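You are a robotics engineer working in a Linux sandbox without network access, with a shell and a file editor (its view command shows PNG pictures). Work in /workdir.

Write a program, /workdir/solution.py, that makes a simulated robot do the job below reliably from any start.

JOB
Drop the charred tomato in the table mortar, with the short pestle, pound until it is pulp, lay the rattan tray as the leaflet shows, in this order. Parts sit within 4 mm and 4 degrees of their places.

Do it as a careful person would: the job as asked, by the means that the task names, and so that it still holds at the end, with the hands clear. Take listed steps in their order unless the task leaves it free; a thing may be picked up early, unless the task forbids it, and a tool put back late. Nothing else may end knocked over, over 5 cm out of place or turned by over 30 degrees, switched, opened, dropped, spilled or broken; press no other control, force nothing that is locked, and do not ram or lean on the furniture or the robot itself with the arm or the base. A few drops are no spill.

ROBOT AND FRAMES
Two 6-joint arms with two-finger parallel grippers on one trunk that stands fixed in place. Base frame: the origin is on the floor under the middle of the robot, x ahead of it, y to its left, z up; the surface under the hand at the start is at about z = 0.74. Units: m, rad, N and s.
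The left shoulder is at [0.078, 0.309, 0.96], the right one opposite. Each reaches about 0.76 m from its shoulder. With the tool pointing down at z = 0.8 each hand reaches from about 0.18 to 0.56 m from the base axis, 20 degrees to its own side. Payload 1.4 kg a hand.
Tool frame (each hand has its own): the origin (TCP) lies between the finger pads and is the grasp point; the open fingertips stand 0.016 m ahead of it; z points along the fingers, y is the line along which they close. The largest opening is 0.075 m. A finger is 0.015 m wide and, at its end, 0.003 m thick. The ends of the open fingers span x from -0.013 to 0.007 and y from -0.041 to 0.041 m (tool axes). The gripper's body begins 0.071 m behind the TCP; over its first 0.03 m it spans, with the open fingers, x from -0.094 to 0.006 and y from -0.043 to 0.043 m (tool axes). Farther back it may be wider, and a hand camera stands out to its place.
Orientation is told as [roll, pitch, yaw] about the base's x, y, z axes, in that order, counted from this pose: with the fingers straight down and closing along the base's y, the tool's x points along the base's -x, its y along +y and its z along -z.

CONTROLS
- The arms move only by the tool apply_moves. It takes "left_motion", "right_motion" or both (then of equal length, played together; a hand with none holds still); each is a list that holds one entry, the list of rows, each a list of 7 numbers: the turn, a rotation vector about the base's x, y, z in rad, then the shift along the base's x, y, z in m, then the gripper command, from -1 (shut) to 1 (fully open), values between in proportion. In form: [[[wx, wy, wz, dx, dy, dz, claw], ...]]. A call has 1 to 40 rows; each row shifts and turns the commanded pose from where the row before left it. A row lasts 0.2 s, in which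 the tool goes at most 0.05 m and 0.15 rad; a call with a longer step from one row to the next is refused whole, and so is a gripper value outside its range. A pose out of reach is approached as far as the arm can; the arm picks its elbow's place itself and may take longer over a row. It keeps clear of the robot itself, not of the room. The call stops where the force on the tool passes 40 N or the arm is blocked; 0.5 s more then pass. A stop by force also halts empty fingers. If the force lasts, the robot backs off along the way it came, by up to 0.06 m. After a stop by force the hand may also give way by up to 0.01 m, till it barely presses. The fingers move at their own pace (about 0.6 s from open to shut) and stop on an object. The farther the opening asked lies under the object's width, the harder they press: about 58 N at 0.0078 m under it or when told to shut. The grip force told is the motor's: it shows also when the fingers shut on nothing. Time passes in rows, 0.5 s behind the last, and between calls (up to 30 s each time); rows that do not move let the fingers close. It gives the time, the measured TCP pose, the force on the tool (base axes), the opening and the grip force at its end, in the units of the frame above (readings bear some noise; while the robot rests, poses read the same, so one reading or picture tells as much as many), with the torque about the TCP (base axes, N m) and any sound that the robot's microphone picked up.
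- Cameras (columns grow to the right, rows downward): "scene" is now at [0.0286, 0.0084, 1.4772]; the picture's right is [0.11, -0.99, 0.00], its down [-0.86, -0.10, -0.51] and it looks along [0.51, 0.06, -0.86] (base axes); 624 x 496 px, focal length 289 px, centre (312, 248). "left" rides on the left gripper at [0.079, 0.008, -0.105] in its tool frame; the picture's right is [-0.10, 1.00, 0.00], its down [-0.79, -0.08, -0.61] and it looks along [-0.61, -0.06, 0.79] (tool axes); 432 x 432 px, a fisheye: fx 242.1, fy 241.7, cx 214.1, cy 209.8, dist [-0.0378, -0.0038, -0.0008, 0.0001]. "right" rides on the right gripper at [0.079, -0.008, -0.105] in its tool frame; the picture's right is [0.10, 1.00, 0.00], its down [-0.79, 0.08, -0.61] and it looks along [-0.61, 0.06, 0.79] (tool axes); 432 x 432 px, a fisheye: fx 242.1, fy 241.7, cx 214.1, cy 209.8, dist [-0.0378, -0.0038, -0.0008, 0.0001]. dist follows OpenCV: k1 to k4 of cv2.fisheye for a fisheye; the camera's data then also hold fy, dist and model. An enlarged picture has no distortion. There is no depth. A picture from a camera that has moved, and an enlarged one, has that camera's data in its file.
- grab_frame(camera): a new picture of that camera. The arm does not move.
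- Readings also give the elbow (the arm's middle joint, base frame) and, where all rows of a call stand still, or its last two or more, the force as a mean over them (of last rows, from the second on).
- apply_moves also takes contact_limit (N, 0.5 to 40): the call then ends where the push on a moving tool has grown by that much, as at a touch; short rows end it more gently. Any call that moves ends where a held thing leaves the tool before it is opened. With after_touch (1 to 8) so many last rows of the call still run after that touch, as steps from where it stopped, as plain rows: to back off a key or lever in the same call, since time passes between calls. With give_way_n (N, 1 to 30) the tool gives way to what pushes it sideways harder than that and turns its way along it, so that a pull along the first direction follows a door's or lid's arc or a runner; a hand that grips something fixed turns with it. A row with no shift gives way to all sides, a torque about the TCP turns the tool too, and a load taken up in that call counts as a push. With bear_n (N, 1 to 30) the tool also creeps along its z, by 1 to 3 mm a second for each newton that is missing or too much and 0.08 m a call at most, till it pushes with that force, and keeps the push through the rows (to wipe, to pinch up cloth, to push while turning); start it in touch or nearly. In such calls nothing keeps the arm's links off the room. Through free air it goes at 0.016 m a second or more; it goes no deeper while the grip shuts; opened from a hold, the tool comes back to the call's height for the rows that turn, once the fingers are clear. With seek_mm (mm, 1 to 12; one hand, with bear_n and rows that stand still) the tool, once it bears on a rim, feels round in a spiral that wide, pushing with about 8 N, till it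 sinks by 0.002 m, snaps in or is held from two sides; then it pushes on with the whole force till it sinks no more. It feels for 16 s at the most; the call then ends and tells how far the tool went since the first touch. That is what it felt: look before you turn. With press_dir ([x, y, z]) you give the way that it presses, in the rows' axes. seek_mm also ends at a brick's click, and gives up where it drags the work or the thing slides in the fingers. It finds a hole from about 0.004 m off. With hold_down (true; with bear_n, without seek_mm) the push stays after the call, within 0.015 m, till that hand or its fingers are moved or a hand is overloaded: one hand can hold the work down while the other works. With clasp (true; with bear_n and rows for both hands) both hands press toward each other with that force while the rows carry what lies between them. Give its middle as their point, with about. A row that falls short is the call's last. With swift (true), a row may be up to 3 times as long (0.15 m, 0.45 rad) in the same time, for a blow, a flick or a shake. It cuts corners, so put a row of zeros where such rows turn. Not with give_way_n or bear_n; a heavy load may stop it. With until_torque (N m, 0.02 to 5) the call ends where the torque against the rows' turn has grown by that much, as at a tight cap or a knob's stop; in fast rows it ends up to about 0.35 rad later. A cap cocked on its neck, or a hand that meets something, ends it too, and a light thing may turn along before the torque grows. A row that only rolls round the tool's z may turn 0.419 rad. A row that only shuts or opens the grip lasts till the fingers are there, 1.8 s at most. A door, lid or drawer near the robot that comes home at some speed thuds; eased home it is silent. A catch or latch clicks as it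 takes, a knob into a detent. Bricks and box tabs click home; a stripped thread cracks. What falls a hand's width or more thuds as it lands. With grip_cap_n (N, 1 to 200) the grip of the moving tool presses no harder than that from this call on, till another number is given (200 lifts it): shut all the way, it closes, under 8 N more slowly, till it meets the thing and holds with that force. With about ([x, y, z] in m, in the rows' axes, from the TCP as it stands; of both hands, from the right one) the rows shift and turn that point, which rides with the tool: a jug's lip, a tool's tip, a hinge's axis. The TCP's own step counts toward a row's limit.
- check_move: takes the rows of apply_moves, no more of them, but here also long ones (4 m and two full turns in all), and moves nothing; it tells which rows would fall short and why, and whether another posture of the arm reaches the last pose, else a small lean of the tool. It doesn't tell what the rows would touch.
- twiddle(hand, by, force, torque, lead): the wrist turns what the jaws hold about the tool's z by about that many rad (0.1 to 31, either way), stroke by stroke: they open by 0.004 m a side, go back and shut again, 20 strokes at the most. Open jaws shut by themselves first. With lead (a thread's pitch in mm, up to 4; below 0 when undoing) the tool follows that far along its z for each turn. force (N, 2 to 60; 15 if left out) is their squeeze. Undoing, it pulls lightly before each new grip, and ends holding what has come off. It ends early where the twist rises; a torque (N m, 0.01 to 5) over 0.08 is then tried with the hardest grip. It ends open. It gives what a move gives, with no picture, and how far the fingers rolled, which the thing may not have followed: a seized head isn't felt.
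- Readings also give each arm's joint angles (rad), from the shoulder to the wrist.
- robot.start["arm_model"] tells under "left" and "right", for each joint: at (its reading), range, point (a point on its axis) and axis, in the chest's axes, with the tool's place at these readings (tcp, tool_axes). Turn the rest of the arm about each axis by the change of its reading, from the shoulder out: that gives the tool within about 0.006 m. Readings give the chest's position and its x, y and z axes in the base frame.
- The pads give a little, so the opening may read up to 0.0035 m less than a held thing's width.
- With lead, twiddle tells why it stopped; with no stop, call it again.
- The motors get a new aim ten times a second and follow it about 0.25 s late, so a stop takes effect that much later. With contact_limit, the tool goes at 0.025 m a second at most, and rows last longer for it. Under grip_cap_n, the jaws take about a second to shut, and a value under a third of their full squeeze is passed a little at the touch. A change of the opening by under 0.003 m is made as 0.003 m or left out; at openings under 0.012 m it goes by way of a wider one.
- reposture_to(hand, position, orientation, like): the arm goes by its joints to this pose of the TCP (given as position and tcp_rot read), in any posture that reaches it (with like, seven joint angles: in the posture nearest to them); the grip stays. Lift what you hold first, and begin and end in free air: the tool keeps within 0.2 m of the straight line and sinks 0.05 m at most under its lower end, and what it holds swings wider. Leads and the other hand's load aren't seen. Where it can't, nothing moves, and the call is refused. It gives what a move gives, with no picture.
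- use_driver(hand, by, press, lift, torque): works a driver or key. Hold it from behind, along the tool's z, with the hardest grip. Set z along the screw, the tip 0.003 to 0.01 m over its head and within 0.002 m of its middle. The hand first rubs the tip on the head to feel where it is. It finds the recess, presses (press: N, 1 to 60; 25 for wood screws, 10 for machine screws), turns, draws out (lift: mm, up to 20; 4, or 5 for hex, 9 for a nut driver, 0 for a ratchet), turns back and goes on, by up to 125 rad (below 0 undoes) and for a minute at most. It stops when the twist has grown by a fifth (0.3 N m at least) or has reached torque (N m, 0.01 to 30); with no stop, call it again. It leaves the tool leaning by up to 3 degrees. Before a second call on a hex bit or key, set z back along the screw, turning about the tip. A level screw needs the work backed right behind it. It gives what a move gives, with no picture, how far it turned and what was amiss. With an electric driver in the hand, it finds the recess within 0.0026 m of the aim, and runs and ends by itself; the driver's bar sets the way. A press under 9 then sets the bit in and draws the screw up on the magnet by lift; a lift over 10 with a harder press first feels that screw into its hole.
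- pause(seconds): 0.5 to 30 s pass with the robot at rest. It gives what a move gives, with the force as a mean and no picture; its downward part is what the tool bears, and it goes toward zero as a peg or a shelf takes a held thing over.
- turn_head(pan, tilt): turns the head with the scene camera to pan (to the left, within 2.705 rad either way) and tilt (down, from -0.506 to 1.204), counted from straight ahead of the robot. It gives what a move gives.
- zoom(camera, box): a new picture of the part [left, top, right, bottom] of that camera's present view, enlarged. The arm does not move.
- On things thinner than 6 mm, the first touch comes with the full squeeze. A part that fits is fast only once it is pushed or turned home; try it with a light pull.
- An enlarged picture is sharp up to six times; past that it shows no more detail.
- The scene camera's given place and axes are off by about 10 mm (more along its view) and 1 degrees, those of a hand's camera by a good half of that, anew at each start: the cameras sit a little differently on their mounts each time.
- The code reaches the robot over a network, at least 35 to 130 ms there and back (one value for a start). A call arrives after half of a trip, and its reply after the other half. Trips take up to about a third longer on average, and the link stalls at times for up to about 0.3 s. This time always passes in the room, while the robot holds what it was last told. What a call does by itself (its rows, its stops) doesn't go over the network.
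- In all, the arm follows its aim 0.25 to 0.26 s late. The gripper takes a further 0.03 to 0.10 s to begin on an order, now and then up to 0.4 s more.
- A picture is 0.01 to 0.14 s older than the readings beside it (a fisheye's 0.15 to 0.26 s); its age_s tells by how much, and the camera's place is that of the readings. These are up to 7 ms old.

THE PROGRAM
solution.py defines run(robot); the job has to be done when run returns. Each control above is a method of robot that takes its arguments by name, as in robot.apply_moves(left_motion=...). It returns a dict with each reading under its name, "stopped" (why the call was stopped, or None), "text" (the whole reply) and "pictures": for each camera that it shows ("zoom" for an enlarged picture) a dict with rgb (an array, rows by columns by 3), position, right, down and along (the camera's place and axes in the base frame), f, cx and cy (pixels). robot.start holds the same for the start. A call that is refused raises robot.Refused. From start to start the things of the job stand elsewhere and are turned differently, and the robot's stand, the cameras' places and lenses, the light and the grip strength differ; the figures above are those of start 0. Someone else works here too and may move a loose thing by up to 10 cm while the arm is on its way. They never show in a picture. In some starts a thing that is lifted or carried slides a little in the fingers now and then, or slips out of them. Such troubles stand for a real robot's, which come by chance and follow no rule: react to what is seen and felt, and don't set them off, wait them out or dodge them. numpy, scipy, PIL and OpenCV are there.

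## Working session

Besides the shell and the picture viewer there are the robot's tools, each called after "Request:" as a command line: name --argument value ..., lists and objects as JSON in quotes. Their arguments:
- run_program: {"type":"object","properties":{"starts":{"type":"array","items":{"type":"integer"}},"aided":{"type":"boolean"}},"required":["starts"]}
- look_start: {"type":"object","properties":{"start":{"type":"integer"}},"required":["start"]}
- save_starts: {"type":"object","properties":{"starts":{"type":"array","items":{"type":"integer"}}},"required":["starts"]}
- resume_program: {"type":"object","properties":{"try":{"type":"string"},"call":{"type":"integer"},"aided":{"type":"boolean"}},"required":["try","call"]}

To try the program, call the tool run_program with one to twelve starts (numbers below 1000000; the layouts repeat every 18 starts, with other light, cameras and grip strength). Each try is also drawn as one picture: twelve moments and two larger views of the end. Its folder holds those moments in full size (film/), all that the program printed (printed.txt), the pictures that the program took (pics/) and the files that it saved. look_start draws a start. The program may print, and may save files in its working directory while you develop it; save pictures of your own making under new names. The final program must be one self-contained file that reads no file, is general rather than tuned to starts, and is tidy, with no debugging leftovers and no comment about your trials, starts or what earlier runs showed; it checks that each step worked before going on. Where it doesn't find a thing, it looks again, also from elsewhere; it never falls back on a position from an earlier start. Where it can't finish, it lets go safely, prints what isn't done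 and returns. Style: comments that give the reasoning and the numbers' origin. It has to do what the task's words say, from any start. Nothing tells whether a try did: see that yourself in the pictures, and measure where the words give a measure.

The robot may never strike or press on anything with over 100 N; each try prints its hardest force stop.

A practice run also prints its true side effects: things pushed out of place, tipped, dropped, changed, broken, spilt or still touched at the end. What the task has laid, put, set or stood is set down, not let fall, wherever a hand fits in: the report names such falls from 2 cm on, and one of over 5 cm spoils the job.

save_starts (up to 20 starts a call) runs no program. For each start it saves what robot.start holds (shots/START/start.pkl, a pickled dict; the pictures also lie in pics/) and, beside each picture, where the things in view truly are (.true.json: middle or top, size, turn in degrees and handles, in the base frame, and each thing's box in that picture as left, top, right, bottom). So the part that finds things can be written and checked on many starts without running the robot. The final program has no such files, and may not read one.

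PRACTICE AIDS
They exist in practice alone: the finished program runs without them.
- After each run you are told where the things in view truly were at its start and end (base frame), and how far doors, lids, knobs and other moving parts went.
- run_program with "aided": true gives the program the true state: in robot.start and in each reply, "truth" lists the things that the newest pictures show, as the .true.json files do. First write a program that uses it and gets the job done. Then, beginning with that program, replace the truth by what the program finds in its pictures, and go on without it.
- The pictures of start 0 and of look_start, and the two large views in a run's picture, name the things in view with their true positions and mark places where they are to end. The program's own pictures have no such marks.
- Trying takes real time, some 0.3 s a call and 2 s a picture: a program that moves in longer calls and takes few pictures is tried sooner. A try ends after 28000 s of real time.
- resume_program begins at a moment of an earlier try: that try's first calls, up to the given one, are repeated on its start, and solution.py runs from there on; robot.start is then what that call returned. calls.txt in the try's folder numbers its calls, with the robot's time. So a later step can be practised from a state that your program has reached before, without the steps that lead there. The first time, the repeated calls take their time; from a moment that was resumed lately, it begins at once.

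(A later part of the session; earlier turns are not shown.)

Request:
run_program --starts '[90,86,74,78,64,1001,1002,57,58,59,61,62]' --aided true

```text
start 90: the program ran to its end; ended at 877 s after 584 calls; force stops 0; side effects: none; picture: runs/023_start90/film.png
truly, at the start (base frame, m): charred tomato middle [0.548, -0.279, 0.761], turned -68.0 degrees; table mortar middle [0.406, -0.24, 0.786], turned -88.0 degrees; short pestle middle [0.535, -0.197, 0.815], turned -88.0 degrees; rattan tray middle [0.537, 0.037, 0.783], turned -91.0 degrees; rice basket middle [0.402, 0.325, 0.779], turned -91.0 degrees; sticky rice ball middle [0.381, -0.376, 0.767], turned -88.0 degrees; basket lid middle [0.404, 0.445, 0.771], turned -91.0 degrees; round aubergine middle [0.634, -0.367, 0.762], turned -88.0 degrees; rice basket middle [0.514, 0.324, 0.779], turned -91.0 degrees; sticky rice ball middle [0.466, -0.373, 0.767], turned -88.0 degrees; basket lid middle [0.516, 0.444, 0.771], turned -91.0 degrees; round aubergine middle [0.631, -0.292, 0.762], turned -88.0 degrees; rice basket middle [0.626, 0.322, 0.779], turned -91.0 degrees; sticky rice ball middle [0.551, -0.37, 0.767], turned -88.0 degrees; basket lid middle [0.628, 0.442, 0.771], turned -91.0 degrees; round aubergine middle [0.629, -0.217, 0.762], turned -88.0 degrees
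truly, at the end (base frame, m): table mortar middle [0.539, 0.039, 0.849], turned -38.0 degrees; short pestle middle [0.534, -0.196, 0.815], turned -88.0 degrees; rattan tray middle [0.537, 0.037, 0.783], turned -91.0 degrees; rice basket middle [0.647, 0.036, 0.842], turned -123.0 degrees; basket lid middle [0.648, 0.035, 0.876], turned -171.0 degrees; round aubergine middle [0.595, -0.065, 0.825], turned -51.0 degrees; rice basket middle [0.482, 0.135, 0.842], turned -113.0 degrees; basket lid middle [0.484, 0.136, 0.876], turned -136.0 degrees; round aubergine middle [0.598, 0.139, 0.825], turned -22.0 degrees; rice basket middle [0.481, -0.061, 0.842], turned -135.0 degrees; sticky rice ball middle [0.481, -0.06, 0.842], turned -50.0 degrees; basket lid middle [0.48, -0.061, 0.876], turned -147.0 degrees; round aubergine middle [0.419, 0.04, 0.825], turned -59.0 degrees; basket tray middle [0.515, 0.384, 0.747], turned -91.0 degrees; serving tray middle [0.503, -0.286, 0.762], turned -88.0 degrees
Trying again: the basket is not where it was.

start 86: the program ran to its end; ended at 833 s after 543 calls; force stops 0; side effects: none; picture: runs/023_start86/film.png
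truly, at the start (base frame, m): charred tomato middle [0.55, -0.25, 0.761], turned -66.0 degrees; table mortar middle [0.407, -0.216, 0.786], turned -86.0 degrees; short pestle middle [0.533, -0.168, 0.815], turned -86.0 degrees; rattan tray middle [0.53, 0.086, 0.783], turned -95.0 degrees; rice basket middle [0.401, 0.38, 0.779], turned -95.0 degrees; sticky rice ball middle [0.387, -0.353, 0.767], turned -86.0 degrees; basket lid middle [0.411, 0.5, 0.771], turned -95.0 degrees; round aubergine middle [0.64, -0.333, 0.762], turned -86.0 degrees; rice basket middle [0.513, 0.371, 0.779], turned -95.0 degrees; sticky rice ball middle [0.472, -0.346, 0.767], turned -86.0 degrees; basket lid middle [0.522, 0.491, 0.771], turned -95.0 degrees; round aubergine middle [0.634, -0.258, 0.762], turned -86.0 degrees; rice basket middle [0.624, 0.362, 0.779], turned -95.0 degrees; sticky rice ball middle [0.557, -0.34, 0.767], turned -86.0 degrees; basket lid middle [0.634, 0.481, 0.771], turned -95.0 degrees; round aubergine middle [0.628, -0.183, 0.762], turned -86.0 degrees
truly, at the end (base frame, m): table mortar middle [0.529, 0.087, 0.849], turned -29.0 degrees; short pestle middle [0.534, -0.167, 0.815], turned -85.0 degrees; rattan tray middle [0.53, 0.086, 0.783], turned -95.0 degrees; rice basket middle [0.64, 0.076, 0.842], turned -133.0 degrees; basket lid middle [0.481, 0.185, 0.876], turned -140.0 degrees; round aubergine middle [0.579, -0.021, 0.825], turned -47.0 degrees; rice basket middle [0.481, 0.187, 0.842], turned -116.0 degrees; basket lid middle [0.639, 0.077, 0.876], turned -157.0 degrees; round aubergine middle [0.598, 0.183, 0.825], turned -18.0 degrees; rice basket middle [0.464, -0.008, 0.842], turned -135.0 degrees; sticky rice ball middle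 [0.464, -0.007, 0.842], turned -45.0 degrees; basket lid middle [0.463, -0.008, 0.876], turned -150.0 degrees; round aubergine middle [0.411, 0.095, 0.825], turned -55.0 degrees; basket tray middle [0.517, 0.431, 0.747], turned -95.0 degrees; serving tray middle [0.505, -0.258, 0.762], turned -86.0 degrees

start 74: the program ran to its end; ended at 835 s after 508 calls; force stops 0; side effects: none; picture: runs/023_start74/film.png
truly, at the start (base frame, m): charred tomato middle [0.499, -0.281, 0.761], turned -72.0 degrees; table mortar middle [0.36, -0.231, 0.786], turned -92.0 degrees; short pestle middle [0.492, -0.198, 0.815], turned -92.0 degrees; rattan tray middle [0.516, 0.044, 0.783], turned -87.0 degrees; rice basket middle [0.35, 0.351, 0.779], turned -85.0 degrees; sticky rice ball middle [0.325, -0.365, 0.767], turned -92.0 degrees; basket lid middle [0.338, 0.47, 0.771], turned -85.0 degrees; round aubergine middle [0.578, -0.374, 0.762], turned -92.0 degrees; rice basket middle [0.461, 0.362, 0.779], turned -85.0 degrees; sticky rice ball middle [0.41, -0.368, 0.767], turned -92.0 degrees; basket lid middle [0.45, 0.481, 0.771], turned -85.0 degrees; round aubergine middle [0.581, -0.299, 0.762], turned -92.0 degrees; rice basket middle [0.573, 0.372, 0.779], turned -85.0 degrees; sticky rice ball middle [0.495, -0.371, 0.767], turned -92.0 degrees; basket lid middle [0.561, 0.492, 0.771], turned -85.0 degrees; round aubergine middle [0.584, -0.224, 0.762], turned -92.0 degrees
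truly, at the end (base frame, m): table mortar middle [0.517, 0.047, 0.849], turned -80.0 degrees; short pestle middle [0.491, -0.197, 0.815], turned -92.0 degrees; rattan tray middle [0.516, 0.044, 0.783], turned -87.0 degrees; rice basket middle [0.455, 0.138, 0.842], turned -122.0 degrees; basket lid middle [0.456, 0.137, 0.876], turned -137.0 degrees; round aubergine middle [0.579, -0.055, 0.825], turned -59.0 degrees; rice basket middle [0.628, 0.05, 0.842], turned -95.0 degrees; basket lid middle [0.627, 0.051, 0.876], turned -150.0 degrees; round aubergine middle [0.398, 0.04, 0.825], turned -51.0 degrees; rice basket middle [0.463, -0.057, 0.842], turned -136.0 degrees; basket lid middle [0.463, -0.057, 0.876], turned -145.0 degrees; round aubergine middle [0.569, 0.15, 0.825], turned -6.0 degrees; basket tray middle [0.456, 0.421, 0.747], turned -85.0 degrees; serving tray middle [0.454, -0.284, 0.762], turned -92.0 degrees
Trying again: the aubergine is not where it was.
Trying again: the rice ball has slid in the fingers.

start 78: the program ran to its end; ended at 777 s after 497 calls; force stops 0; side effects: none; picture: runs/023_start78/film.png
truly, at the start (base frame, m): charred tomato middle [0.547, -0.242, 0.761], turned -64.0 degrees; table mortar middle [0.403, -0.212, 0.786], turned -84.0 degrees; short pestle middle [0.529, -0.161, 0.815], turned -84.0 degrees; rattan tray middle [0.522, 0.092, 0.783], turned -91.0 degrees; rice basket middle [0.404, 0.378, 0.779], turned -89.0 degrees; sticky rice ball middle [0.388, -0.35, 0.767], turned -84.0 degrees; basket lid middle [0.402, 0.498, 0.771], turned -89.0 degrees; round aubergine middle [0.639, -0.323, 0.762], turned -84.0 degrees; rice basket middle [0.516, 0.38, 0.779], turned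 -89.0 degrees; sticky rice ball middle [0.472, -0.341, 0.767], turned -84.0 degrees; basket lid middle [0.514, 0.5, 0.771], turned -89.0 degrees; round aubergine middle [0.631, -0.249, 0.762], turned -84.0 degrees; rice basket middle [0.628, 0.382, 0.779], turned -89.0 degrees; sticky rice ball middle [0.557, -0.332, 0.767], turned -84.0 degrees; basket lid middle [0.626, 0.502, 0.771], turned -89.0 degrees; round aubergine middle [0.624, -0.174, 0.762], turned -84.0 degrees
truly, at the end (base frame, m): table mortar middle [0.523, 0.092, 0.849], turned -80.0 degrees; short pestle middle [0.53, -0.159, 0.815], turned -84.0 degrees; rattan tray middle [0.522, 0.092, 0.783], turned -91.0 degrees; rice basket middle [0.632, 0.09, 0.842], turned -125.0 degrees; basket lid middle [0.631, 0.09, 0.876], turned -141.0 degrees; round aubergine middle [0.58, -0.01, 0.825], turned -46.0 degrees; rice basket middle [0.467, 0.191, 0.842], turned -114.0 degrees; sticky rice ball middle [0.463, -0.003, 0.842], turned -41.0 degrees; basket lid middle [0.468, 0.19, 0.876], turned -129.0 degrees; round aubergine middle [0.584, 0.194, 0.825], turned -7.0 degrees; rice basket middle [0.463, -0.004, 0.842], turned -139.0 degrees; basket lid middle [0.462, -0.004, 0.876], turned -147.0 degrees; round aubergine middle [0.404, 0.096, 0.825], turned -53.0 degrees; basket tray middle [0.515, 0.44, 0.747], turned -89.0 degrees; serving tray middle [0.503, -0.252, 0.762], turned -84.0 degrees

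start 64: the program ran to its end; ended at 774 s after 499 calls; force stops 0; side effects: none; picture: runs/023_start64/film.png
truly, at the start (base frame, m): charred tomato middle [0.552, -0.265, 0.761], turned -70.0 degrees; table mortar middle [0.412, -0.22, 0.786], turned -90.0 degrees; short pestle middle [0.542, -0.182, 0.815], turned -90.0 degrees; rattan tray middle [0.514, 0.051, 0.783], turned -88.0 degrees; rice basket middle [0.418, 0.338, 0.779], turned -90.0 degrees; sticky rice ball middle [0.382, -0.355, 0.767], turned -90.0 degrees; basket lid middle [0.418, 0.458, 0.771], turned -90.0 degrees; round aubergine middle [0.635, -0.355, 0.762], turned -90.0 degrees; rice basket middle [0.53, 0.338, 0.779], turned -90.0 degrees; sticky rice ball middle [0.467, -0.355, 0.767], turned -90.0 degrees; basket lid middle [0.53, 0.458, 0.771], turned -90.0 degrees; round aubergine middle [0.635, -0.28, 0.762], turned -90.0 degrees; rice basket middle [0.642, 0.338, 0.779], turned -90.0 degrees; sticky rice ball middle [0.552, -0.355, 0.767], turned -90.0 degrees; basket lid middle [0.642, 0.458, 0.771], turned -90.0 degrees; round aubergine middle [0.635, -0.205, 0.762], turned -90.0 degrees
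truly, at the end (base frame, m): table mortar middle [0.513, 0.051, 0.849], turned -48.0 degrees; short pestle middle [0.54, -0.182, 0.815], turned -90.0 degrees; rattan tray middle [0.514, 0.051, 0.783], turned -88.0 degrees; rice basket middle [0.626, 0.057, 0.842], turned -122.0 degrees; basket lid middle [0.625, 0.057, 0.876], turned -148.0 degrees; round aubergine middle [0.57, 0.155, 0.825], turned -23.0 degrees; rice basket middle [0.461, -0.049, 0.842], turned -138.0 degrees; basket lid middle [0.461, -0.049, 0.876], turned -149.0 degrees; round aubergine middle [0.576, -0.05, 0.825], turned -67.0 degrees; rice basket middle [0.454, 0.147, 0.842], turned -129.0 degrees; sticky rice ball middle [0.453, 0.147, 0.842], turned -36.0 degrees; basket lid middle [0.453, 0.147, 0.876], turned -124.0 degrees; round aubergine middle [0.397, 0.048, 0.825], turned -59.0 degrees; basket tray middle [0.53, 0.398, 0.747], turned -90.0 degrees; serving tray middle [0.507, -0.27, 0.762], turned -90.0 degrees

start 1001: the program ran to its end; ended at 779 s after 497 calls; force stops 0; side effects: none; picture: runs/023_start1001/film.png
truly, at the start (base frame, m): charred tomato middle [0.544, -0.427, 0.761], turned -68.0 degrees; table mortar middle [0.402, -0.386, 0.786], turned -88.0 degrees; short pestle middle [0.531, -0.344, 0.815], turned -88.0 degrees; rattan tray middle [0.527, -0.1, 0.783], turned -90.0 degrees; rice basket middle [0.403, 0.216, 0.779], turned -98.0 degrees; sticky rice ball middle [0.376, -0.522, 0.767], turned -88.0 degrees; basket lid middle [0.42, 0.335, 0.771], turned -98.0 degrees; round aubergine middle [0.629, -0.515, 0.762], turned -88.0 degrees; rice basket middle [0.514, 0.201, 0.779], turned -98.0 degrees; sticky rice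 ball middle [0.461, -0.519, 0.767], turned -88.0 degrees; basket lid middle [0.531, 0.32, 0.771], turned -98.0 degrees; round aubergine middle [0.627, -0.44, 0.762], turned -88.0 degrees; rice basket middle [0.625, 0.186, 0.779], turned -98.0 degrees; sticky rice ball middle [0.546, -0.517, 0.767], turned -88.0 degrees; basket lid middle [0.642, 0.304, 0.771], turned -98.0 degrees; round aubergine middle [0.625, -0.365, 0.762], turned -88.0 degrees
truly, at the end (base frame, m): table mortar middle [0.526, -0.098, 0.849], turned -46.0 degrees; short pestle middle [0.532, -0.343, 0.815], turned -88.0 degrees; rattan tray middle [0.527, -0.1, 0.783], turned -90.0 degrees; rice basket middle [0.641, -0.099, 0.842], turned -131.0 degrees; basket lid middle [0.64, -0.1, 0.876], turned -159.0 degrees; round aubergine middle [0.41, -0.099, 0.825], turned -36.0 degrees; rice basket middle [0.47, -0.003, 0.842], turned -119.0 degrees; basket lid middle [0.471, -0.004, 0.876], turned -137.0 degrees; round aubergine middle [0.586, 0.003, 0.825], turned -86.0 degrees; rice basket middle [0.468, -0.196, 0.842], turned -162.0 degrees; basket lid middle [0.468, -0.195, 0.876], turned -149.0 degrees; round aubergine middle [0.588, -0.202, 0.825], turned -90.0 degrees; serving tray middle [0.499, -0.433, 0.762], turned -88.0 degrees; basket tray middle [0.523, 0.26, 0.747], turned -98.0 degrees

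start 1002: the program ran to its end; ended at 863 s after 545 calls; force stops 0; side effects: none; picture: runs/023_start1002/film.png
truly, at the start (base frame, m): charred tomato middle [0.549, -0.272, 0.761], turned -68.0 degrees; table mortar middle [0.407, -0.233, 0.786], turned -88.0 degrees; short pestle middle [0.536, -0.19, 0.815], turned -88.0 degrees; rattan tray middle [0.534, 0.047, 0.783], turned -90.0 degrees; rice basket middle [0.381, 0.305, 0.779], turned -89.0 degrees; sticky rice ball middle [0.382, -0.368, 0.767], turned -88.0 degrees; basket lid middle [0.38, 0.425, 0.771], turned -89.0 degrees; round aubergine middle [0.634, -0.36, 0.762], turned -88.0 degrees; rice basket middle [0.493, 0.306, 0.779], turned -89.0 degrees; sticky rice ball middle [0.467, -0.366, 0.767], turned -88.0 degrees; basket lid middle [0.492, 0.426, 0.771], turned -89.0 degrees; round aubergine middle [0.632, -0.285, 0.762], turned -88.0 degrees; rice basket middle [0.605, 0.308, 0.779], turned -89.0 degrees; sticky rice ball middle [0.552, -0.363, 0.767], turned -88.0 degrees; basket lid middle [0.604, 0.428, 0.771], turned -89.0 degrees; round aubergine middle [0.629, -0.21, 0.762], turned -88.0 degrees
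truly, at the end (base frame, m): table mortar middle [0.535, 0.05, 0.849], turned -94.0 degrees; short pestle middle [0.538, -0.19, 0.815], turned -88.0 degrees; rattan tray middle [0.534, 0.047, 0.783], turned -90.0 degrees; rice basket middle [0.648, 0.047, 0.842], turned -108.0 degrees; basket lid middle [0.648, 0.047, 0.876], turned -163.0 degrees; round aubergine middle [0.592, 0.15, 0.825], turned -16.0 degrees; rice basket middle [0.476, -0.051, 0.842], turned -130.0 degrees; basket lid middle [0.476, -0.051, 0.876], turned -145.0 degrees; round aubergine middle [0.592, -0.053, 0.825], turned -66.0 degrees; rice basket middle [0.477, 0.145, 0.842], turned -109.0 degrees; basket lid middle [0.477, 0.144, 0.876], turned -121.0 degrees; round aubergine middle [0.417, 0.049, 0.825], turned -60.0 degrees; basket tray middle [0.493, 0.366, 0.747], turned -89.0 degrees; serving tray middle [0.504, -0.279, 0.762], turned -88.0 degrees
Trying again: the rice ball has slid in the fingers.

start 57: the program ran to its end; ended at 786 s after 494 calls; force stops 0; side effects: none; picture: runs/023_start57/film.png
truly, at the start (base frame, m): charred tomato middle [0.456, -0.244, 0.761], turned -63.0 degrees; table mortar middle [0.311, -0.217, 0.786], turned -83.0 degrees; short pestle middle [0.435, -0.163, 0.815], turned -83.0 degrees; rattan tray middle [0.413, 0.091, 0.783], turned -93.0 degrees; rice basket middle [0.308, 0.434, 0.779], turned -96.0 degrees; sticky rice ball middle [0.299, -0.355, 0.767], turned -83.0 degrees; basket lid middle [0.321, 0.553, 0.771], turned -96.0 degrees; round aubergine middle [0.55, -0.322, 0.762], turned -83.0 degrees; rice basket middle [0.419, 0.422, 0.779], turned -96.0 degrees; sticky rice ball middle [0.383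, -0.344, 0.767], turned -83.0 degrees; basket lid middle [0.432, 0.541, 0.771], turned -96.0 degrees; round aubergine middle [0.54, -0.248, 0.762], turned -83.0 degrees; rice basket middle [0.53, 0.41, 0.779], turned -96.0 degrees; sticky rice ball middle [0.468, -0.333, 0.767], turned -83.0 degrees; basket lid middle [0.543, 0.529, 0.771], turned -96.0 degrees; round aubergine middle [0.53, -0.174, 0.762], turned -83.0 degrees
truly, at the end (base frame, m): table mortar middle [0.413, 0.095, 0.849], turned -77.0 degrees; short pestle middle [0.435, -0.163, 0.815], turned -83.0 degrees; rattan tray middle [0.413, 0.091, 0.783], turned -93.0 degrees; rice basket middle [0.35, -0.002, 0.842], turned -177.0 degrees; basket lid middle [0.362, 0.191, 0.876], turned -161.0 degrees; round aubergine middle [0.476, 0.19, 0.825], turned 2.0 degrees; rice basket middle [0.527, 0.085, 0.842], turned -137.0 degrees; basket lid middle [0.526, 0.085, 0.876], turned -154.0 degrees; round aubergine middle [0.466, -0.014, 0.825], turned -54.0 degrees; rice basket middle [0.362, 0.192, 0.842], turned -131.0 degrees; basket lid middle [0.351, -0.004, 0.876], turned -168.0 degrees; round aubergine middle [0.294, 0.099, 0.825], turned -39.0 degrees; basket tray middle [0.425, 0.482, 0.747], turned -96.0 degrees; serving tray middle [0.412, -0.255, 0.762], turned -83.0 degrees; red napkin middle [0.482, -0.708, 0.757], its own corners [[0.414, -0.629, 0.741], [0.411, -0.782, 0.741], [0.549, -0.757, 0.741], [0.531, -0.619, 0.743]], 28% lying open
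Trying again: the basket is not where it was.

start 58: the program ran to its end; ended at 727 s after 474 calls; force stops 0; side effects: none; picture: runs/023_start58/film.png
truly, at the start (base frame, m): charred tomato middle [0.502, -0.265, 0.761], turned -70.0 degrees; table mortar middle [0.362, -0.22, 0.786], turned -90.0 degrees; short pestle middle [0.492, -0.182, 0.815], turned -90.0 degrees; rattan tray middle [0.472, 0.054, 0.783], turned -90.0 degrees; rice basket middle [0.35, 0.344, 0.779], turned -91.0 degrees; sticky rice ball middle [0.332, -0.355, 0.767], turned -90.0 degrees; basket lid middle [0.352, 0.464, 0.771], turned -91.0 degrees; round aubergine middle [0.585, -0.355, 0.762], turned -90.0 degrees; rice basket middle [0.462, 0.343, 0.779], turned -91.0 degrees; sticky rice ball middle [0.417, -0.355, 0.767], turned -90.0 degrees; basket lid middle [0.464, 0.463, 0.771], turned -91.0 degrees; round aubergine middle [0.585, -0.28, 0.762], turned -90.0 degrees; rice basket middle [0.574, 0.342, 0.779], turned -91.0 degrees; sticky rice ball middle [0.502, -0.355, 0.767], turned -90.0 degrees; basket lid middle [0.575, 0.462, 0.771], turned -91.0 degrees; round aubergine middle [0.585, -0.205, 0.762], turned -90.0 degrees
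truly, at the end (base frame, m): table mortar middle [0.472, 0.054, 0.849], turned -72.0 degrees; short pestle middle [0.492, -0.182, 0.815], turned -89.0 degrees; rattan tray middle [0.472, 0.054, 0.783], turned -90.0 degrees; rice basket middle [0.415, -0.044, 0.842], turned -147.0 degrees; basket lid middle [0.416, 0.151, 0.876], turned -141.0 degrees; round aubergine middle [0.531, -0.048, 0.825], turned -56.0 degrees; rice basket middle [0.584, 0.054, 0.842], turned -119.0 degrees; basket lid middle [0.583, 0.054, 0.876], turned -138.0 degrees; round aubergine middle [0.531, 0.155, 0.825], turned -12.0 degrees; rice basket middle [0.415, 0.151, 0.842], turned -114.0 degrees; basket lid middle [0.416, -0.045, 0.876], turned -150.0 degrees; round aubergine middle [0.354, 0.055, 0.825], turned -62.0 degrees; basket tray middle [0.463, 0.403, 0.747], turned -91.0 degrees; serving tray middle [0.457, -0.27, 0.762], turned -90.0 degrees

start 59: the program ran to its end; ended at 746 s after 467 calls; force stops 0; side effects: none; picture: runs/023_start59/film.png
truly, at the start (base frame, m): charred tomato middle [0.496, -0.269, 0.761], turned -66.0 degrees; table mortar middle [0.353, -0.235, 0.786], turned -86.0 degrees; short pestle middle [0.48, -0.187, 0.815], turned -86.0 degrees; rattan tray middle [0.477, 0.05, 0.783], turned -90.0 degrees; rice basket middle [0.349, 0.383, 0.779], turned -105.0 degrees; sticky rice ball middle [0.334, -0.372, 0.767], turned -86.0 degrees; basket lid middle [0.38, 0.499, 0.771], turned -105.0 degrees; round aubergine middle [0.586, -0.353, 0.762], turned -86.0 degrees; rice basket middle [0.457, 0.354, 0.779], turned -105.0 degrees; sticky rice ball middle [0.418, -0.366, 0.767], turned -86.0 degrees; basket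 lid middle [0.488, 0.47, 0.771], turned -105.0 degrees; round aubergine middle [0.58, -0.278, 0.762], turned -86.0 degrees; rice basket middle [0.565, 0.325, 0.779], turned -105.0 degrees; sticky rice ball middle [0.503, -0.359, 0.767], turned -86.0 degrees; basket lid middle [0.596, 0.441, 0.771], turned -105.0 degrees; round aubergine middle [0.574, -0.203, 0.762], turned -86.0 degrees
truly, at the end (base frame, m): table mortar middle [0.476, 0.054, 0.849], turned -69.0 degrees; short pestle middle [0.478, -0.187, 0.815], turned -86.0 degrees; rattan tray middle [0.477, 0.05, 0.783], turned -90.0 degrees; rice basket middle [0.42, 0.147, 0.842], turned -151.0 degrees; basket lid middle [0.42, 0.146, 0.876], turned -160.0 degrees; round aubergine middle [0.534, 0.153, 0.825], turned 28.0 degrees; rice basket middle [0.59, 0.051, 0.842], turned -136.0 degrees; basket lid middle [0.589, 0.051, 0.876], turned -151.0 degrees; round aubergine middle [0.535, -0.051, 0.825], turned -61.0 degrees; rice basket middle [0.421, -0.048, 0.842], turned -155.0 degrees; basket lid middle [0.42, -0.048, 0.876], turned -164.0 degrees; round aubergine middle [0.358, 0.05, 0.825], turned -59.0 degrees; basket tray middle [0.473, 0.412, 0.747], turned -105.0 degrees; serving tray middle [0.452, -0.278, 0.762], turned -86.0 degrees

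start 61: the program ran to its end; ended at 764 s after 497 calls; force stops 0; side effects: none; picture: runs/023_start61/film.png
truly, at the start (base frame, m): charred tomato middle [0.502, -0.315, 0.761], turned -70.0 degrees; table mortar middle [0.362, -0.27, 0.786], turned -90.0 degrees; short pestle middle [0.492, -0.232, 0.815], turned -90.0 degrees; rattan tray middle [0.477, 0.0, 0.783], turned -90.0 degrees; rice basket middle [0.354, 0.292, 0.779], turned -81.0 degrees; sticky rice ball middle [0.332, -0.405, 0.767], turned -90.0 degrees; basket lid middle [0.335, 0.41, 0.771], turned -81.0 degrees; round aubergine middle [0.585, -0.405, 0.762], turned -90.0 degrees; rice basket middle [0.465, 0.309, 0.779], turned -81.0 degrees; sticky rice ball middle [0.417, -0.405, 0.767], turned -90.0 degrees; basket lid middle [0.446, 0.428, 0.771], turned -81.0 degrees; round aubergine middle [0.585, -0.33, 0.762], turned -90.0 degrees; rice basket middle [0.576, 0.327, 0.779], turned -81.0 degrees; sticky rice ball middle [0.502, -0.405, 0.767], turned -90.0 degrees; basket lid middle [0.557, 0.446, 0.771], turned -81.0 degrees; round aubergine middle [0.585, -0.255, 0.762], turned -90.0 degrees
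truly, at the end (base frame, m): table mortar middle [0.478, 0.004, 0.849], turned -63.0 degrees; short pestle middle [0.49, -0.232, 0.815], turned -90.0 degrees; rattan tray middle [0.477, 0.0, 0.783], turned -90.0 degrees; rice basket middle [0.421, -0.097, 0.842], turned -134.0 degrees; basket lid middle [0.421, 0.096, 0.876], turned -132.0 degrees; round aubergine middle [0.536, -0.102, 0.825], turned -56.0 degrees; rice basket middle [0.59, 0.0, 0.842], turned -97.0 degrees; basket lid middle [0.589, 0.0, 0.876], turned -135.0 degrees; round aubergine middle [0.535, 0.102, 0.825], turned 0.0 degrees; rice basket middle [0.42, 0.097, 0.842], turned -107.0 degrees; basket lid middle [0.42, -0.097, 0.876], turned -145.0 degrees; round aubergine middle [0.359, 0.001, 0.825], turned -57.0 degrees; basket tray middle [0.455, 0.369, 0.747], turned -81.0 degrees; serving tray middle [0.457, -0.32, 0.762], turned -90.0 degrees
Trying again: the rice ball is not where it was.

start 62: the program ran to its end; ended at 826 s after 531 calls; force stops 0; side effects: none; picture: runs/023_start62/film.png
truly, at the start (base frame, m): charred tomato middle [0.503, -0.275, 0.761], turned -65.0 degrees; table mortar middle [0.36, -0.242, 0.786], turned -85.0 degrees; short pestle middle [0.486, -0.193, 0.815], turned -85.0 degrees; rattan tray middle [0.441, 0.051, 0.783], turned -90.0 degrees; rice basket middle [0.327, 0.338, 0.779], turned -89.0 degrees; sticky rice ball middle [0.341, -0.379, 0.767], turned -85.0 degrees; basket lid middle [0.324, 0.458, 0.771], turned -89.0 degrees; round aubergine middle [0.593, -0.358, 0.762], turned -85.0 degrees; rice basket middle [0.439, 0.341, 0.779], turned -89.0 degrees; sticky rice ball middle [0.425, -0.372, 0.767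], turned -85.0 degrees; basket lid middle [0.436, 0.461, 0.771], turned -89.0 degrees; round aubergine middle [0.587, -0.284, 0.762], turned -85.0 degrees; rice basket middle [0.551, 0.344, 0.779], turned -89.0 degrees; sticky rice ball middle [0.51, -0.365, 0.767], turned -85.0 degrees; basket lid middle [0.548, 0.464, 0.771], turned -89.0 degrees; round aubergine middle [0.581, -0.209, 0.762], turned -85.0 degrees
truly, at the end (base frame, m): table mortar middle [0.439, 0.052, 0.849], turned -58.0 degrees; short pestle middle [0.485, -0.193, 0.815], turned -86.0 degrees; rattan tray middle [0.441, 0.051, 0.783], turned -90.0 degrees; rice basket middle [0.383, -0.046, 0.842], turned -166.0 degrees; basket lid middle [0.383, -0.047, 0.876], turned -173.0 degrees; round aubergine middle [0.499, -0.051, 0.825], turned -49.0 degrees; rice basket middle [0.555, 0.049, 0.842], turned -121.0 degrees; basket lid middle [0.555, 0.049, 0.876], turned -145.0 degrees; round aubergine middle [0.5, 0.153, 0.825], turned 46.0 degrees; rice basket middle [0.384, 0.149, 0.842], turned -114.0 degrees; basket lid middle [0.385, 0.15, 0.876], turned -132.0 degrees; round aubergine middle [0.322, 0.052, 0.825], turned -37.0 degrees; basket tray middle [0.437, 0.401, 0.747], turned -89.0 degrees; serving tray middle [0.459, -0.284, 0.762], turned -85.0 degrees
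Trying again: the rice ball has slid in the fingers.
Trying again: the rice ball has slid in the fingers.
```

```bash
cd /workdir/dev && ls; cp -r src src_v9; OMP_NUM_THREADS=1 M=2.5 python t24.py mortar 021 022 023; python chk.py 023
```

```text
D.pkl
SC.pkl
a.png
all2.sh
arm.py
arm2.py
arm3.py
b.png
b2.py
ba.py
ba2.py
balls.py
bg.py
build.py
chk.py
col.py
dims.py
e1.py
ed.py
ev.py
final_v6.py
fing.py
fr.py
h1.py
h2.py
h3.py
hand.pkl
hs.py
kin.py
m0.png
m1.png
m2.png
mont.py
mp.py
poses.pkl
poses2.pkl
q1.py
q2.py
raw.py
ring.py
ring2.py
rp.py
rs.py
show.py
sl2.py
slides.py
smoke.py
sol.py
src
src_v1
src_v2
src_v3
src_v4
src_v5
src_v6
src_v7
src_v8
survey.py
t1.py
t10.py
t11.py
t12.py
t13.py
t14.py
t15.py
t16.py
t17.py
t18.py
t19.py
t2.py
t20.py
t21.py
t22.py
t23.py
t24.py
t25.py
t26.py
t27.py
t2d.py
t3.py
t4.py
t5.py
t6.py
t7.py
t8.py
t9.py
tidy.py
tools.py
vis.py
weave.py
wrap.py
x1.py
x2.py
x3.py
x4.py
x5.py
x5c.py
zero.py
021_start102 r -1 az5 T2 e2.5 hold(1.7,-2.2) low(-0.2,0.3) rel(-1.3,0.4) true(1.6,-2.9) seen(1.2,-3.2)
021_start50 l 1 az-24 T1 e1.2 hold(2.0,-1.9) low(0.0,-0.1) rel(-0.8,0.6) true(2.5,-2.5) seen(2.6,-2.4)
021_start56 r -1 az19 T1 e1.0 hold(0.9,-0.6) low(-0.9,-0.7) rel(-1.3,1.0) true(-1.7,-2.3) seen(-1.9,-2.0)
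022_start51 l 1 az-26 T7 e1.0 hold(-0.6,0.9) low(-0.7,0.2) rel(-1.9,0.5) true(-4.0,1.5) seen(-3.4,0.9)
022_start52 r -1 az24 T1 e1.7 hold(2.4,-1.5) low(0.3,-0.2) rel(0.0,2.2) true(2.9,-2.0) seen(2.8,-1.9)
022_start66 r -1 az-1 T1 e1.8 hold(0.7,-1.3) low(-0.1,-0.8) rel(-1.4,-0.8) true(-0.6,-4.0) seen(-0.5,-3.6)
023_start1002 r -1 az6 T1 e1.8 hold(0.9,-1.4) low(0.0,-0.3) rel(-1.2,0.3) true(1.6,-2.9) seen(1.4,-2.2)
023_start57 r -1 az41 T1 e2.3 hold(3.4,-1.7) low(-1.1,-0.2) rel(-1.6,0.9) true(2.7,-2.8) seen(2.1,-2.6)
023_start59 r -1 az27 T1 e2.0 hold(2.4,-1.2) low(-0.3,-0.0) rel(-2.4,-0.2) true(0.8,-3.8) seen(0.9,-3.0)
023_start61 r -1 az36 T0 e1.4 hold(3.1,-2.2) low(-0.3,-0.2) rel(-1.2,0.4) true(3.1,-2.6) seen(2.7,-2.1)
023_start74 r -1 az23 T3 e3.0 hold(2.0,-1.4) low(1.2,-0.7) rel(0.9,-0.7) true(2.6,-1.9) seen(2.6,-1.6)
023_start90 r 1 az62 T1 e1.6 hold(1.4,-0.0) low(0.1,-0.3) rel(-1.1,-0.3) true(2.6,-0.1) seen(2.0,-0.1)
32 mean [ 0.82 -0.28  0.09 -0.19 -0.79  0.44  0.75 -0.63  0.5  -0.56  0.12  0.38] 
std [1.05 1.05 0.65 0.38 0.86 0.89 1.53 1.81 1.46 1.6  0.28 0.3 ]
true radius sorted top [2.57 2.85 3.18 3.28 3.29 3.53 3.56 3.83 3.92 4.01 4.03 4.28] seen [2.28 2.59 2.82 3.08 3.16 3.3  3.41 3.42 3.42 3.55 3.58 3.62]
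023_start1001 mor(-1,2) aub(0,1)(1,1)(2,0) bas(1,1)(-0,-1)(-2,2) ric(-1,1)(1,1)(1,0) lid(-1,-1)(1,-1)(0,1)
023_start1002 mor(1,3) aub(-1,1)(1,2)(-1,2) bas(1,0)(-0,0)(-1,-0) ric(1,0)(-1,0)(0,1) lid(0,0)(0,-1)(0,0)
023_start57 mor(0,4) aub(-1,0)(-1,2)(-1,0) bas(1,-0)(0,0)(-1,2) ric(-1,0)(0,1)(2,0) lid(-1,0)(0,-1)(1,-2)
023_start58 mor(0,0) aub(0,-1)(0,1)(0,0) bas(-1,0)(-0,-1)(-0,-0) ric(-1,1)(-2,-2)(0,1) lid(-1,0)(1,0)(1,-1)
023_start59 mor(-1,4) aub(-2,1)(-1,-0)(-1,1) bas(0,1)(-0,-1)(1,-0) ric(0,1)(0,0)(0,0) lid(-1,0)(0,-1)(-1,0)
023_start61 mor(1,4) aub(-1,-0)(0,1)(0,0) bas(0,0)(-0,-1)(1,1) ric(0,0)(2,1)(0,1) lid(-1,0)(1,-1)(-1,0)
023_start62 mor(-2,1) aub(0,-0)(-1,1)(-1,0) bas(1,-2)(-0,0)(-1,1) ric(-1,1)(0,1)(1,0) lid(0,0)(1,1)(0,-1)
023_start64 mor(-1,0) aub(1,-0)(1,1)(-1,-1) bas(-1,2)(-0,0)(0,-0) ric(1,0)(-1,0)(1,1) lid(-1,0)(-1,0)(0,0)
023_start74 mor(1,3) aub(-1,1)(-0,2)(-1,-0) bas(-1,0)(1,-1)(-2,-0) ric(1,1)(-1,-1)(1,1) lid(-1,1)(1,-1)(0,0)
023_start78 mor(1,0) aub(1,1)(-0,2)(1,1) bas(-3,-0)(-0,0)(-1,1) ric(0,0)(0,0)(0,1) lid(-1,0)(1,-1)(-1,0)
023_start86 mor(-1,1) aub(0,0)(-1,-1)(-1,-0) bas(-3,-0)(-1,-1)(-1,-1) ric(1,2)(-1,0)(0,1) lid(-1,1)(0,-2)(-1,0)
023_start90 mor(2,2) aub(0,1)(-0,1)(1,1) bas(-3,1)(-0,-1)(2,-1) ric(1,0)(-1,1)(0,1) lid(1,-1)(2,1)(-1,0)
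```

```bash
cd /workdir/dev && cat src/80_handling.py
```

```text
# ---------------------------------------------------------------------------------------------
# Picking and placing
# ---------------------------------------------------------------------------------------------

class Grasp:
    """How a part is held.  Given in mm, N and degrees."""

    def __init__(self, height, ahead, width, force, tilt, entry, wall=0, flare=0):
        self.height = height * MM       # of the gripped point over the part's foot
        self.pad = np.array([ahead / 3 - 3, 0, ahead]) * MM     # that point in the tool frame
        self.width = width * MM         # of the part there
        self.force = force
        self.tilt = np.radians(tilt)    # of the tool, where reach leaves a choice
        self.entry = entry * MM         # depth of the ring or vessel that the part goes into
        self.wall = wall * MM           # radius of the wall by which a wide vessel is held
        self.flare = np.radians(flare)  # of that wall
        self.opening = self.width + (24 if flare else 18) * MM


DENTING = 7     # N, from which soft food keeps a dent; the jaws overshoot a light squeeze a little
# Sizes follow from the profiles.  Round parts are held by the very fingertips, which reach deepest
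# in a vessel.
GRASPS = {
    "tomato": Grasp(17, 5, 48, 5, 15, entry=66),
    "pestle": Grasp(108, 0, 23, 200, 10, entry=40),
    "mortar": Grasp(68, 0, 10, 200, 22, entry=8, wall=47.1, flare=16.7),
    "aubergine": Grasp(19, 9, 38, 15, 20, entry=6),
    "basket": Grasp(59, -1, 5, 25, 22, entry=6, wall=36.1),
    "rice ball": Grasp(27, 12, 54, 4, 15, entry=55),
    "lid": Grasp(47.5, 6, 19, 30, 20, entry=28),
}
TILTS = np.radians(np.arange(0, 64, 3))
SWINGS = np.radians(np.arange(-96, 97, 6))
HOVER = 0.014   # over the thing or its place, for the look before the last stretch


def way_out(axes):
    """The steepest way up along the pads, which lean with a flared wall."""
    return UP - axes[..., 1] * axes[..., 2:, 1]


def stance_cost(arm, p, axes, opening, obstacles, rise):
    """What speaks against each tool pose and the way out of it; inf where it won't do."""
    axes = axes[..., None, :, :]
    p = p[..., None, :] + np.linspace(0, rise, 3 if rise else 1)[:, None] * way_out(axes)
    slack = joint_room(arm.solve(p, axes)).min(-1)
    cost, usable = np.full(slack.shape, np.inf), slack > 0.04
    if usable.any():
        centres, radii, wanted = gripper_spheres(opening)
        swept = carried_along(centres, p[usable], axes[usable])
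        room = ((gaps(swept, obstacles) - radii) / wanted).min(1)
        tightest = np.array([room[:, wanted < 6 * MM].min(1), room[:, wanted > 6 * MM].min(1)])
        cramp = (np.maximum(0, 2 - tightest) ** 2).sum(0)
        cost[usable] = np.where(tightest.min(0) > 0.3, cramp, np.inf)
    return cost + np.maximum(0, 1 - slack / 0.25) ** 2


def bearing(arm, point):
    return np.arctan2(*(point - shoulder(arm.hand))[1::-1])


def grasp_poses(arm, kind, foot):
    """Tool poses that hold a part standing at foot: by tilt, by side of the wall, by swing."""
    grasp = GRASPS[kind]
    tilt, side, swing = np.meshgrid(TILTS, (1, -1) if grasp.wall else (0,), SWINGS, indexing="ij")
    azimuth = bearing(arm, foot) + swing
    axes = tool_axes(azimuth, tilt, -side * grasp.flare)
    spot = foot + grasp.height * UP + (side * grasp.wall)[..., None] * heading(azimuth + np.pi / 2)
    # Leaning far, the tapered finger spans a long and lopsided chord of a basket's wall, and
    # wedges it round.  So it then grips higher and farther out, by 6 and 3 mm at 48 degrees.
    if kind == "basket":
        spot += np.maximum(0, tilt - 0.5)[..., None] * (0.018 * UP + 0.009 * heading(azimuth))
    return spot - apply(axes, grasp.pad), axes


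def pick_rise(kind):
    """From the grip up to where the fingertips are clear of the part."""
    grasp = GRASPS[kind]
    return SHAPES[kind].height - grasp.height + 0.016 - grasp.pad[2] + HOVER


def release_opening(kind):
    """In a basket there is room only to ease the jaws off a rice ball."""
    return GRASPS[kind].opening - {"rice ball": 15, "tomato": 12}.get(kind, 6) * MM


def place_costs(arm, kind, p, axes, obstacles):
    """Costs of letting go in these poses, and how far over its seat the part must stay.

    Only a round part is ever let go above its seat, and only where the fingers fit no deeper.
    """
    rise, opening = GRASPS[kind].entry + HOVER, release_opening(kind)
    gap = np.zeros(p.shape[:-1])
    if kind not in ROUND:
        return stance_cost(arm, p, axes, opening, obstacles, rise) + 0.2 * SWINGS ** 2, gap
    highest = 0.006 if kind == "aubergine" else 0.034
    way_in = stance_cost(arm, p + highest * UP, axes, opening, obstacles, rise - highest)
    best, going = np.full(gap.shape, np.inf), np.isfinite(way_in)
    for height in np.arange(0, highest + MM, 2 * MM)[::-1]:
        cost = np.full(gap.shape, np.inf)
        cost[going] = stance_cost(arm, p[going] + height * UP, axes[going], opening, obstacles, 0)
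        cost += way_in + height / (3 * MM)
        gap[cost < best] = height
        best, going = np.minimum(best, cost), np.isfinite(cost)
    return best + 0.2 * SWINGS ** 2, gap


def plan(arm, things, place):
    """The cheapest way to bring one of the things to place: (cost, thing, grasp pose).

    A part has to stand upright at both ends, so the tool has the same tilt at both.
    """
    kind, best = things[0].kind, (np.inf, None, None)
    grasp = GRASPS[kind]
    around = [t for t in arm.table.things if t not in things or norm(t.p - place) > t.size]
    placing = place_costs(arm, kind, *grasp_poses(arm, kind, place), around)[0].min(2)[..., None]
    if grasp.wall:  # such a grip tips the part by a few degrees, so the next tilts should do too
        placing[1:-1] += np.isinf(placing[:-2] + placing[2:])
    for thing in things if np.isfinite(placing).any() else ():
        p, axes = grasp_poses(arm, kind, thing.p)
        lean = upright(thing.axes[:, 2]).T
        p, axes = thing.p + apply(lean, p - thing.p), lean @ axes
        cost = stance_cost(arm, p, axes, grasp.opening, arm.table.things, pick_rise(kind))
        cost += placing + 0.2 * SWINGS ** 2 + 2 * (TILTS[:, None, None] - grasp.tilt) ** 2
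        sight_line = carried_along(np.outer([0.3, 0.5, 0.7], CAMERA), p, axes)
        cost += gaps(sight_line, [t for t in arm.table.things if t is not thing]).min(-1) < 5 * MM
        for tried_p, tried_axes in arm.tried:
            novelty = np.hypot(norm(p - tried_p) / 0.03, norm(norm(axes - tried_axes)) / 0.4)
            cost += 2 * np.exp(-novelty ** 2)
        k = np.unravel_index(cost.argmin(), cost.shape)
        if cost[k] < best[0]:
            best = cost[k], thing, (p[k], axes[k])
    return best


def upright(axis):
    """The least turn that sets this axis vertical."""
    return rot(unit(np.cross(axis, UP)) * np.arccos(np.clip(axis[2], -1, 1)))


def sight(arm, thing, fresh=False):
    """Looks for the thing where it is believed to be, corrects that belief, and gives the view."""
    table, near = arm.table, np.arange(-0.012, 0.0121, 0.002)
    others = [t for t in table.things if t is not thing]
    for _ in range(2):
        view = arm.look(fresh)
        if (thing is None or mostly_hidden(view, thing, others)
                or (thing is table.tray and table.weave.marks(view, table.things, 3 * MM))):
            return view
        found = [thing.copy()]
        fit([view], {found[0]: doubt(3 * MM, 0.5 * MM, 0.02)}, others, (4, 2))
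        found += candidates(view, thing.kind, thing.p + lattice(near, near, [0]), others,
                            doubt(0.01, 0.5 * MM, 0.02), thing.axes, count=1)
        # Chance fits reach a likeness of 0.6, but hardly just where the thing is expected.
        scores = [likeness(view, t, others) - 0.3 * (norm(t.middle - thing.middle) > 4 * MM)
                  for t in found]
        if max(scores) > 0.35:
            if thing is not table.tray:
                thing.p = thing.p + (found[np.argmax(scores)].middle - thing.middle) * [1, 1, 0]
            return view
        arm.grip(arm.opening)
    table.trusted = False
    raise Setback(f"the {thing.kind} is not where it was")


def drift(arm, view):
    """By how many pixels the load's mottles have shifted in the hand camera since it was lifted."""
    pixels = view.project(arm.load.middle) + 25 * heading(np.arange(12) * np.pi / 6)[:, :2]
    before, now = (np.uint8(128 + 2000 * (v.tones - blur(v.tones, 3))[..., 0].clip(-0.06, 0.06))
                   for v in (arm.lifted, view))
    found = cv2.calcOpticalFlowPyrLK(before, now, np.float32(pixels), None, maxLevel=0)[0]
    return np.median(norm(found - pixels))


def pick(arm, thing, pose):
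    """Takes the thing in this pose of the tool, and checks the grip by its width and by sight."""
    grasp, offset, axes = GRASPS[thing.kind], pose[0] - thing.p, pose[1]
    above = offset + pick_rise(thing.kind) * way_out(axes)
    arm.tried.append(pose)
    arm.opening = grasp.opening
    arm.travel(thing.p + above + SAG / 2 * UP, axes)
    sight(arm, thing)
    arm.settle(thing.p + above, axes, 3 * MM, SAG)
    arm.glide(thing.p + offset, axes)
    arm.look()
    arm.settle(thing.p + offset, axes, MM, 1.3 * MM)
    arm.origin = Place(None, arm.table.footing(thing.kind, thing.p)), axes
    arm.free_trail = arm.trail()
    arm.take_up(thing)
    arm.grip(0, rows=8, grip_cap_n=grasp.force)
    if abs(arm.read("grip_width") - grasp.width + MM) > 3 * MM + 0.2 * grasp.width:
        let_go(arm)
        raise Setback(f"the fingers missed the {thing.kind}")
    p, axes = arm.pose()
    arm.glide(p + pick_rise(thing.kind) * UP, axes)
    arm.lifted = arm.look(fresh=True)
    arm.tried.clear()


def holding_pose(arm, foot, axes):
    """The tool pose nearest to these axes at which the load stands upright at foot."""
    axes = upright(axes @ arm.hold.axes[:, 2]) @ axes
    return foot - axes @ arm.hold.p, axes


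def placing_stance(arm, place):
    """The best tool axes for setting the load down as it now lies in the hand, and the gap left."""
    axes = swung(holding_pose(arm, place, arm.pose()[1])[1], bearing(arm, place) + SWINGS)
    p = place - apply(axes, arm.hold.p)
    cost, gap = place_costs(arm, arm.load.kind, p, axes, arm.obstacles())
    if not np.isfinite(cost.min()):
        raise Setback(f"the {arm.load.kind} cannot be set down as it is held")
    return axes[cost.argmin()], gap[cost.argmin()]


def put(arm, place, axes=None):
    """Sets the load down.  It is lined up just over the rim, so that the last stretch is short."""
    thing, entry, gap = arm.load, GRASPS[arm.load.kind].entry, 0
    exact = 4 * MM if thing.kind == "tomato" or place.vessel is None else MM
    cramped = thing.kind == "rice ball" and place.vessel is not None
    if axes is None:
        axes, gap = placing_stance(arm, place.p)
    arm.travel(*holding_pose(arm, place.p + (entry + HOVER + SAG) * UP, axes))
    view = sight(arm, place.vessel)
    # The fingers fit no deeper into a basket than to leave a rice ball 2 to 3 cm to fall.  If it
    # falls askew it skips aside, by about 1 mm for each degree, and a degree is about a pixel.
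    if cramped and arm.regrips and drift(arm, view) > 0.8:
        arm.regrips -= 1
        raise Setback("the rice ball has slid in the fingers")
    # If it catches on a rim, the pictures were a little off: it is looked at anew, and then tried
    # round the place.  On a low ring it stands safely, so there it is left to the scene camera.
    shifts = [np.zeros(3)] * 2 + list(1.5 * MM * heading(np.radians([0, 180, 90, 270])))
    for attempt, shift in enumerate(shifts):
        gate = shift + (entry + 7 * MM) * UP
        arm.glide(*holding_pose(arm, place.p + gate, axes))
        sight(arm, place.vessel, fresh=attempt > 0)
        arm.settle(*holding_pose(arm, place.p + gate, axes), exact, 4 * MM, arm.hold.p)
        allowed = gate[2] if attempt and thing.kind in RINGS else 3 * MM + exact
        if arm.lower(place.p + shift + (gap and gap + 4 * MM) * UP) < allowed:
            break
        arm.relax()
    else:
        raise Setback(f"the {thing.kind} does not go into its place")
    if gap:
        # Backlash shifts the tool unread as it moves, so it looks again till no move is needed.
        for _ in range(3):
            arm.glance()
            pose = holding_pose(arm, place.p + gap * UP, axes)
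            if arm.settle(*pose, 0.8 * exact, 1.5 * exact, arm.hold.p) == 0:
                break
    else:
        arm.relax()
    let_go(arm, cramped)
    thing.p, thing.axes = np.r_[thing.p[:2], place.p[2]], np.eye(3)


def pound(arm, mortar):
    """Strikes, harder by and by, till the pestle goes down to the floor where the tomato was."""
    floor = Place(mortar, SEATS["tomato"][1] * UP)
    axes = placing_stance(arm, floor.p + 0.03 * UP)[0]
    arm.travel(*holding_pose(arm, mortar.p + (mortar.shape.height + HOVER + SAG) * UP, axes))
    left = SHAPES["tomato"].height
    for blow in range(30):
        if blow % 3 == 0:
            sight(arm, mortar)
        stroke = min(0.035 + 0.01 * (blow // 6), 0.065)
        raised = holding_pose(arm, floor.p + (max(left - 0.014, 0) + stroke) * UP, axes)
        arm.follow(paced(arm.hand, arm.solve(*leg(arm.pose(), raised)), 0.03))
        arm.settle(*raised, 3 * MM, 4 * MM, arm.hold.p)
        try:
            arm.nudge(-stroke * UP, swift=True)
            left = (arm.load.p - floor.p)[2]
        except Setback:
            arm.grip(0)     # a stop on force is no mishap here, so long as the pestle is still held
        if left < 6 * MM:
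            break
    arm.glide(*holding_pose(arm, mortar.p + (mortar.shape.height + HOVER) * UP, axes))
    return left < 6 * MM


def let_go(arm, cramped=False):
    """Opens the fingers and draws them up and clear of the part."""
    kind = arm.load.kind
    arm.load = arm.hold = None
    eased = arm.read("grip_width") + 4 * MM
    arm.grip(eased if cramped else max(release_opening(kind), eased + 2 * MM), rows=4)
    # Opened in a basket the fingers would wedge there and lift it, so they close again a little.
    # If they then still find the ball, they had no room to open, and try a little higher.
    for _ in range(4 if cramped else 0):
        arm.grip(0.045, rows=5)
        if arm.read("grip_width") < 0.048:
            break
        arm.nudge(4 * MM * UP)
        arm.grip(release_opening(kind), rows=4)
    p, axes = arm.pose()
    above = p + max(pick_rise(kind), GRASPS[kind].entry) * way_out(axes)
    arm.glide(arm.within_reach(above, axes), axes)
```

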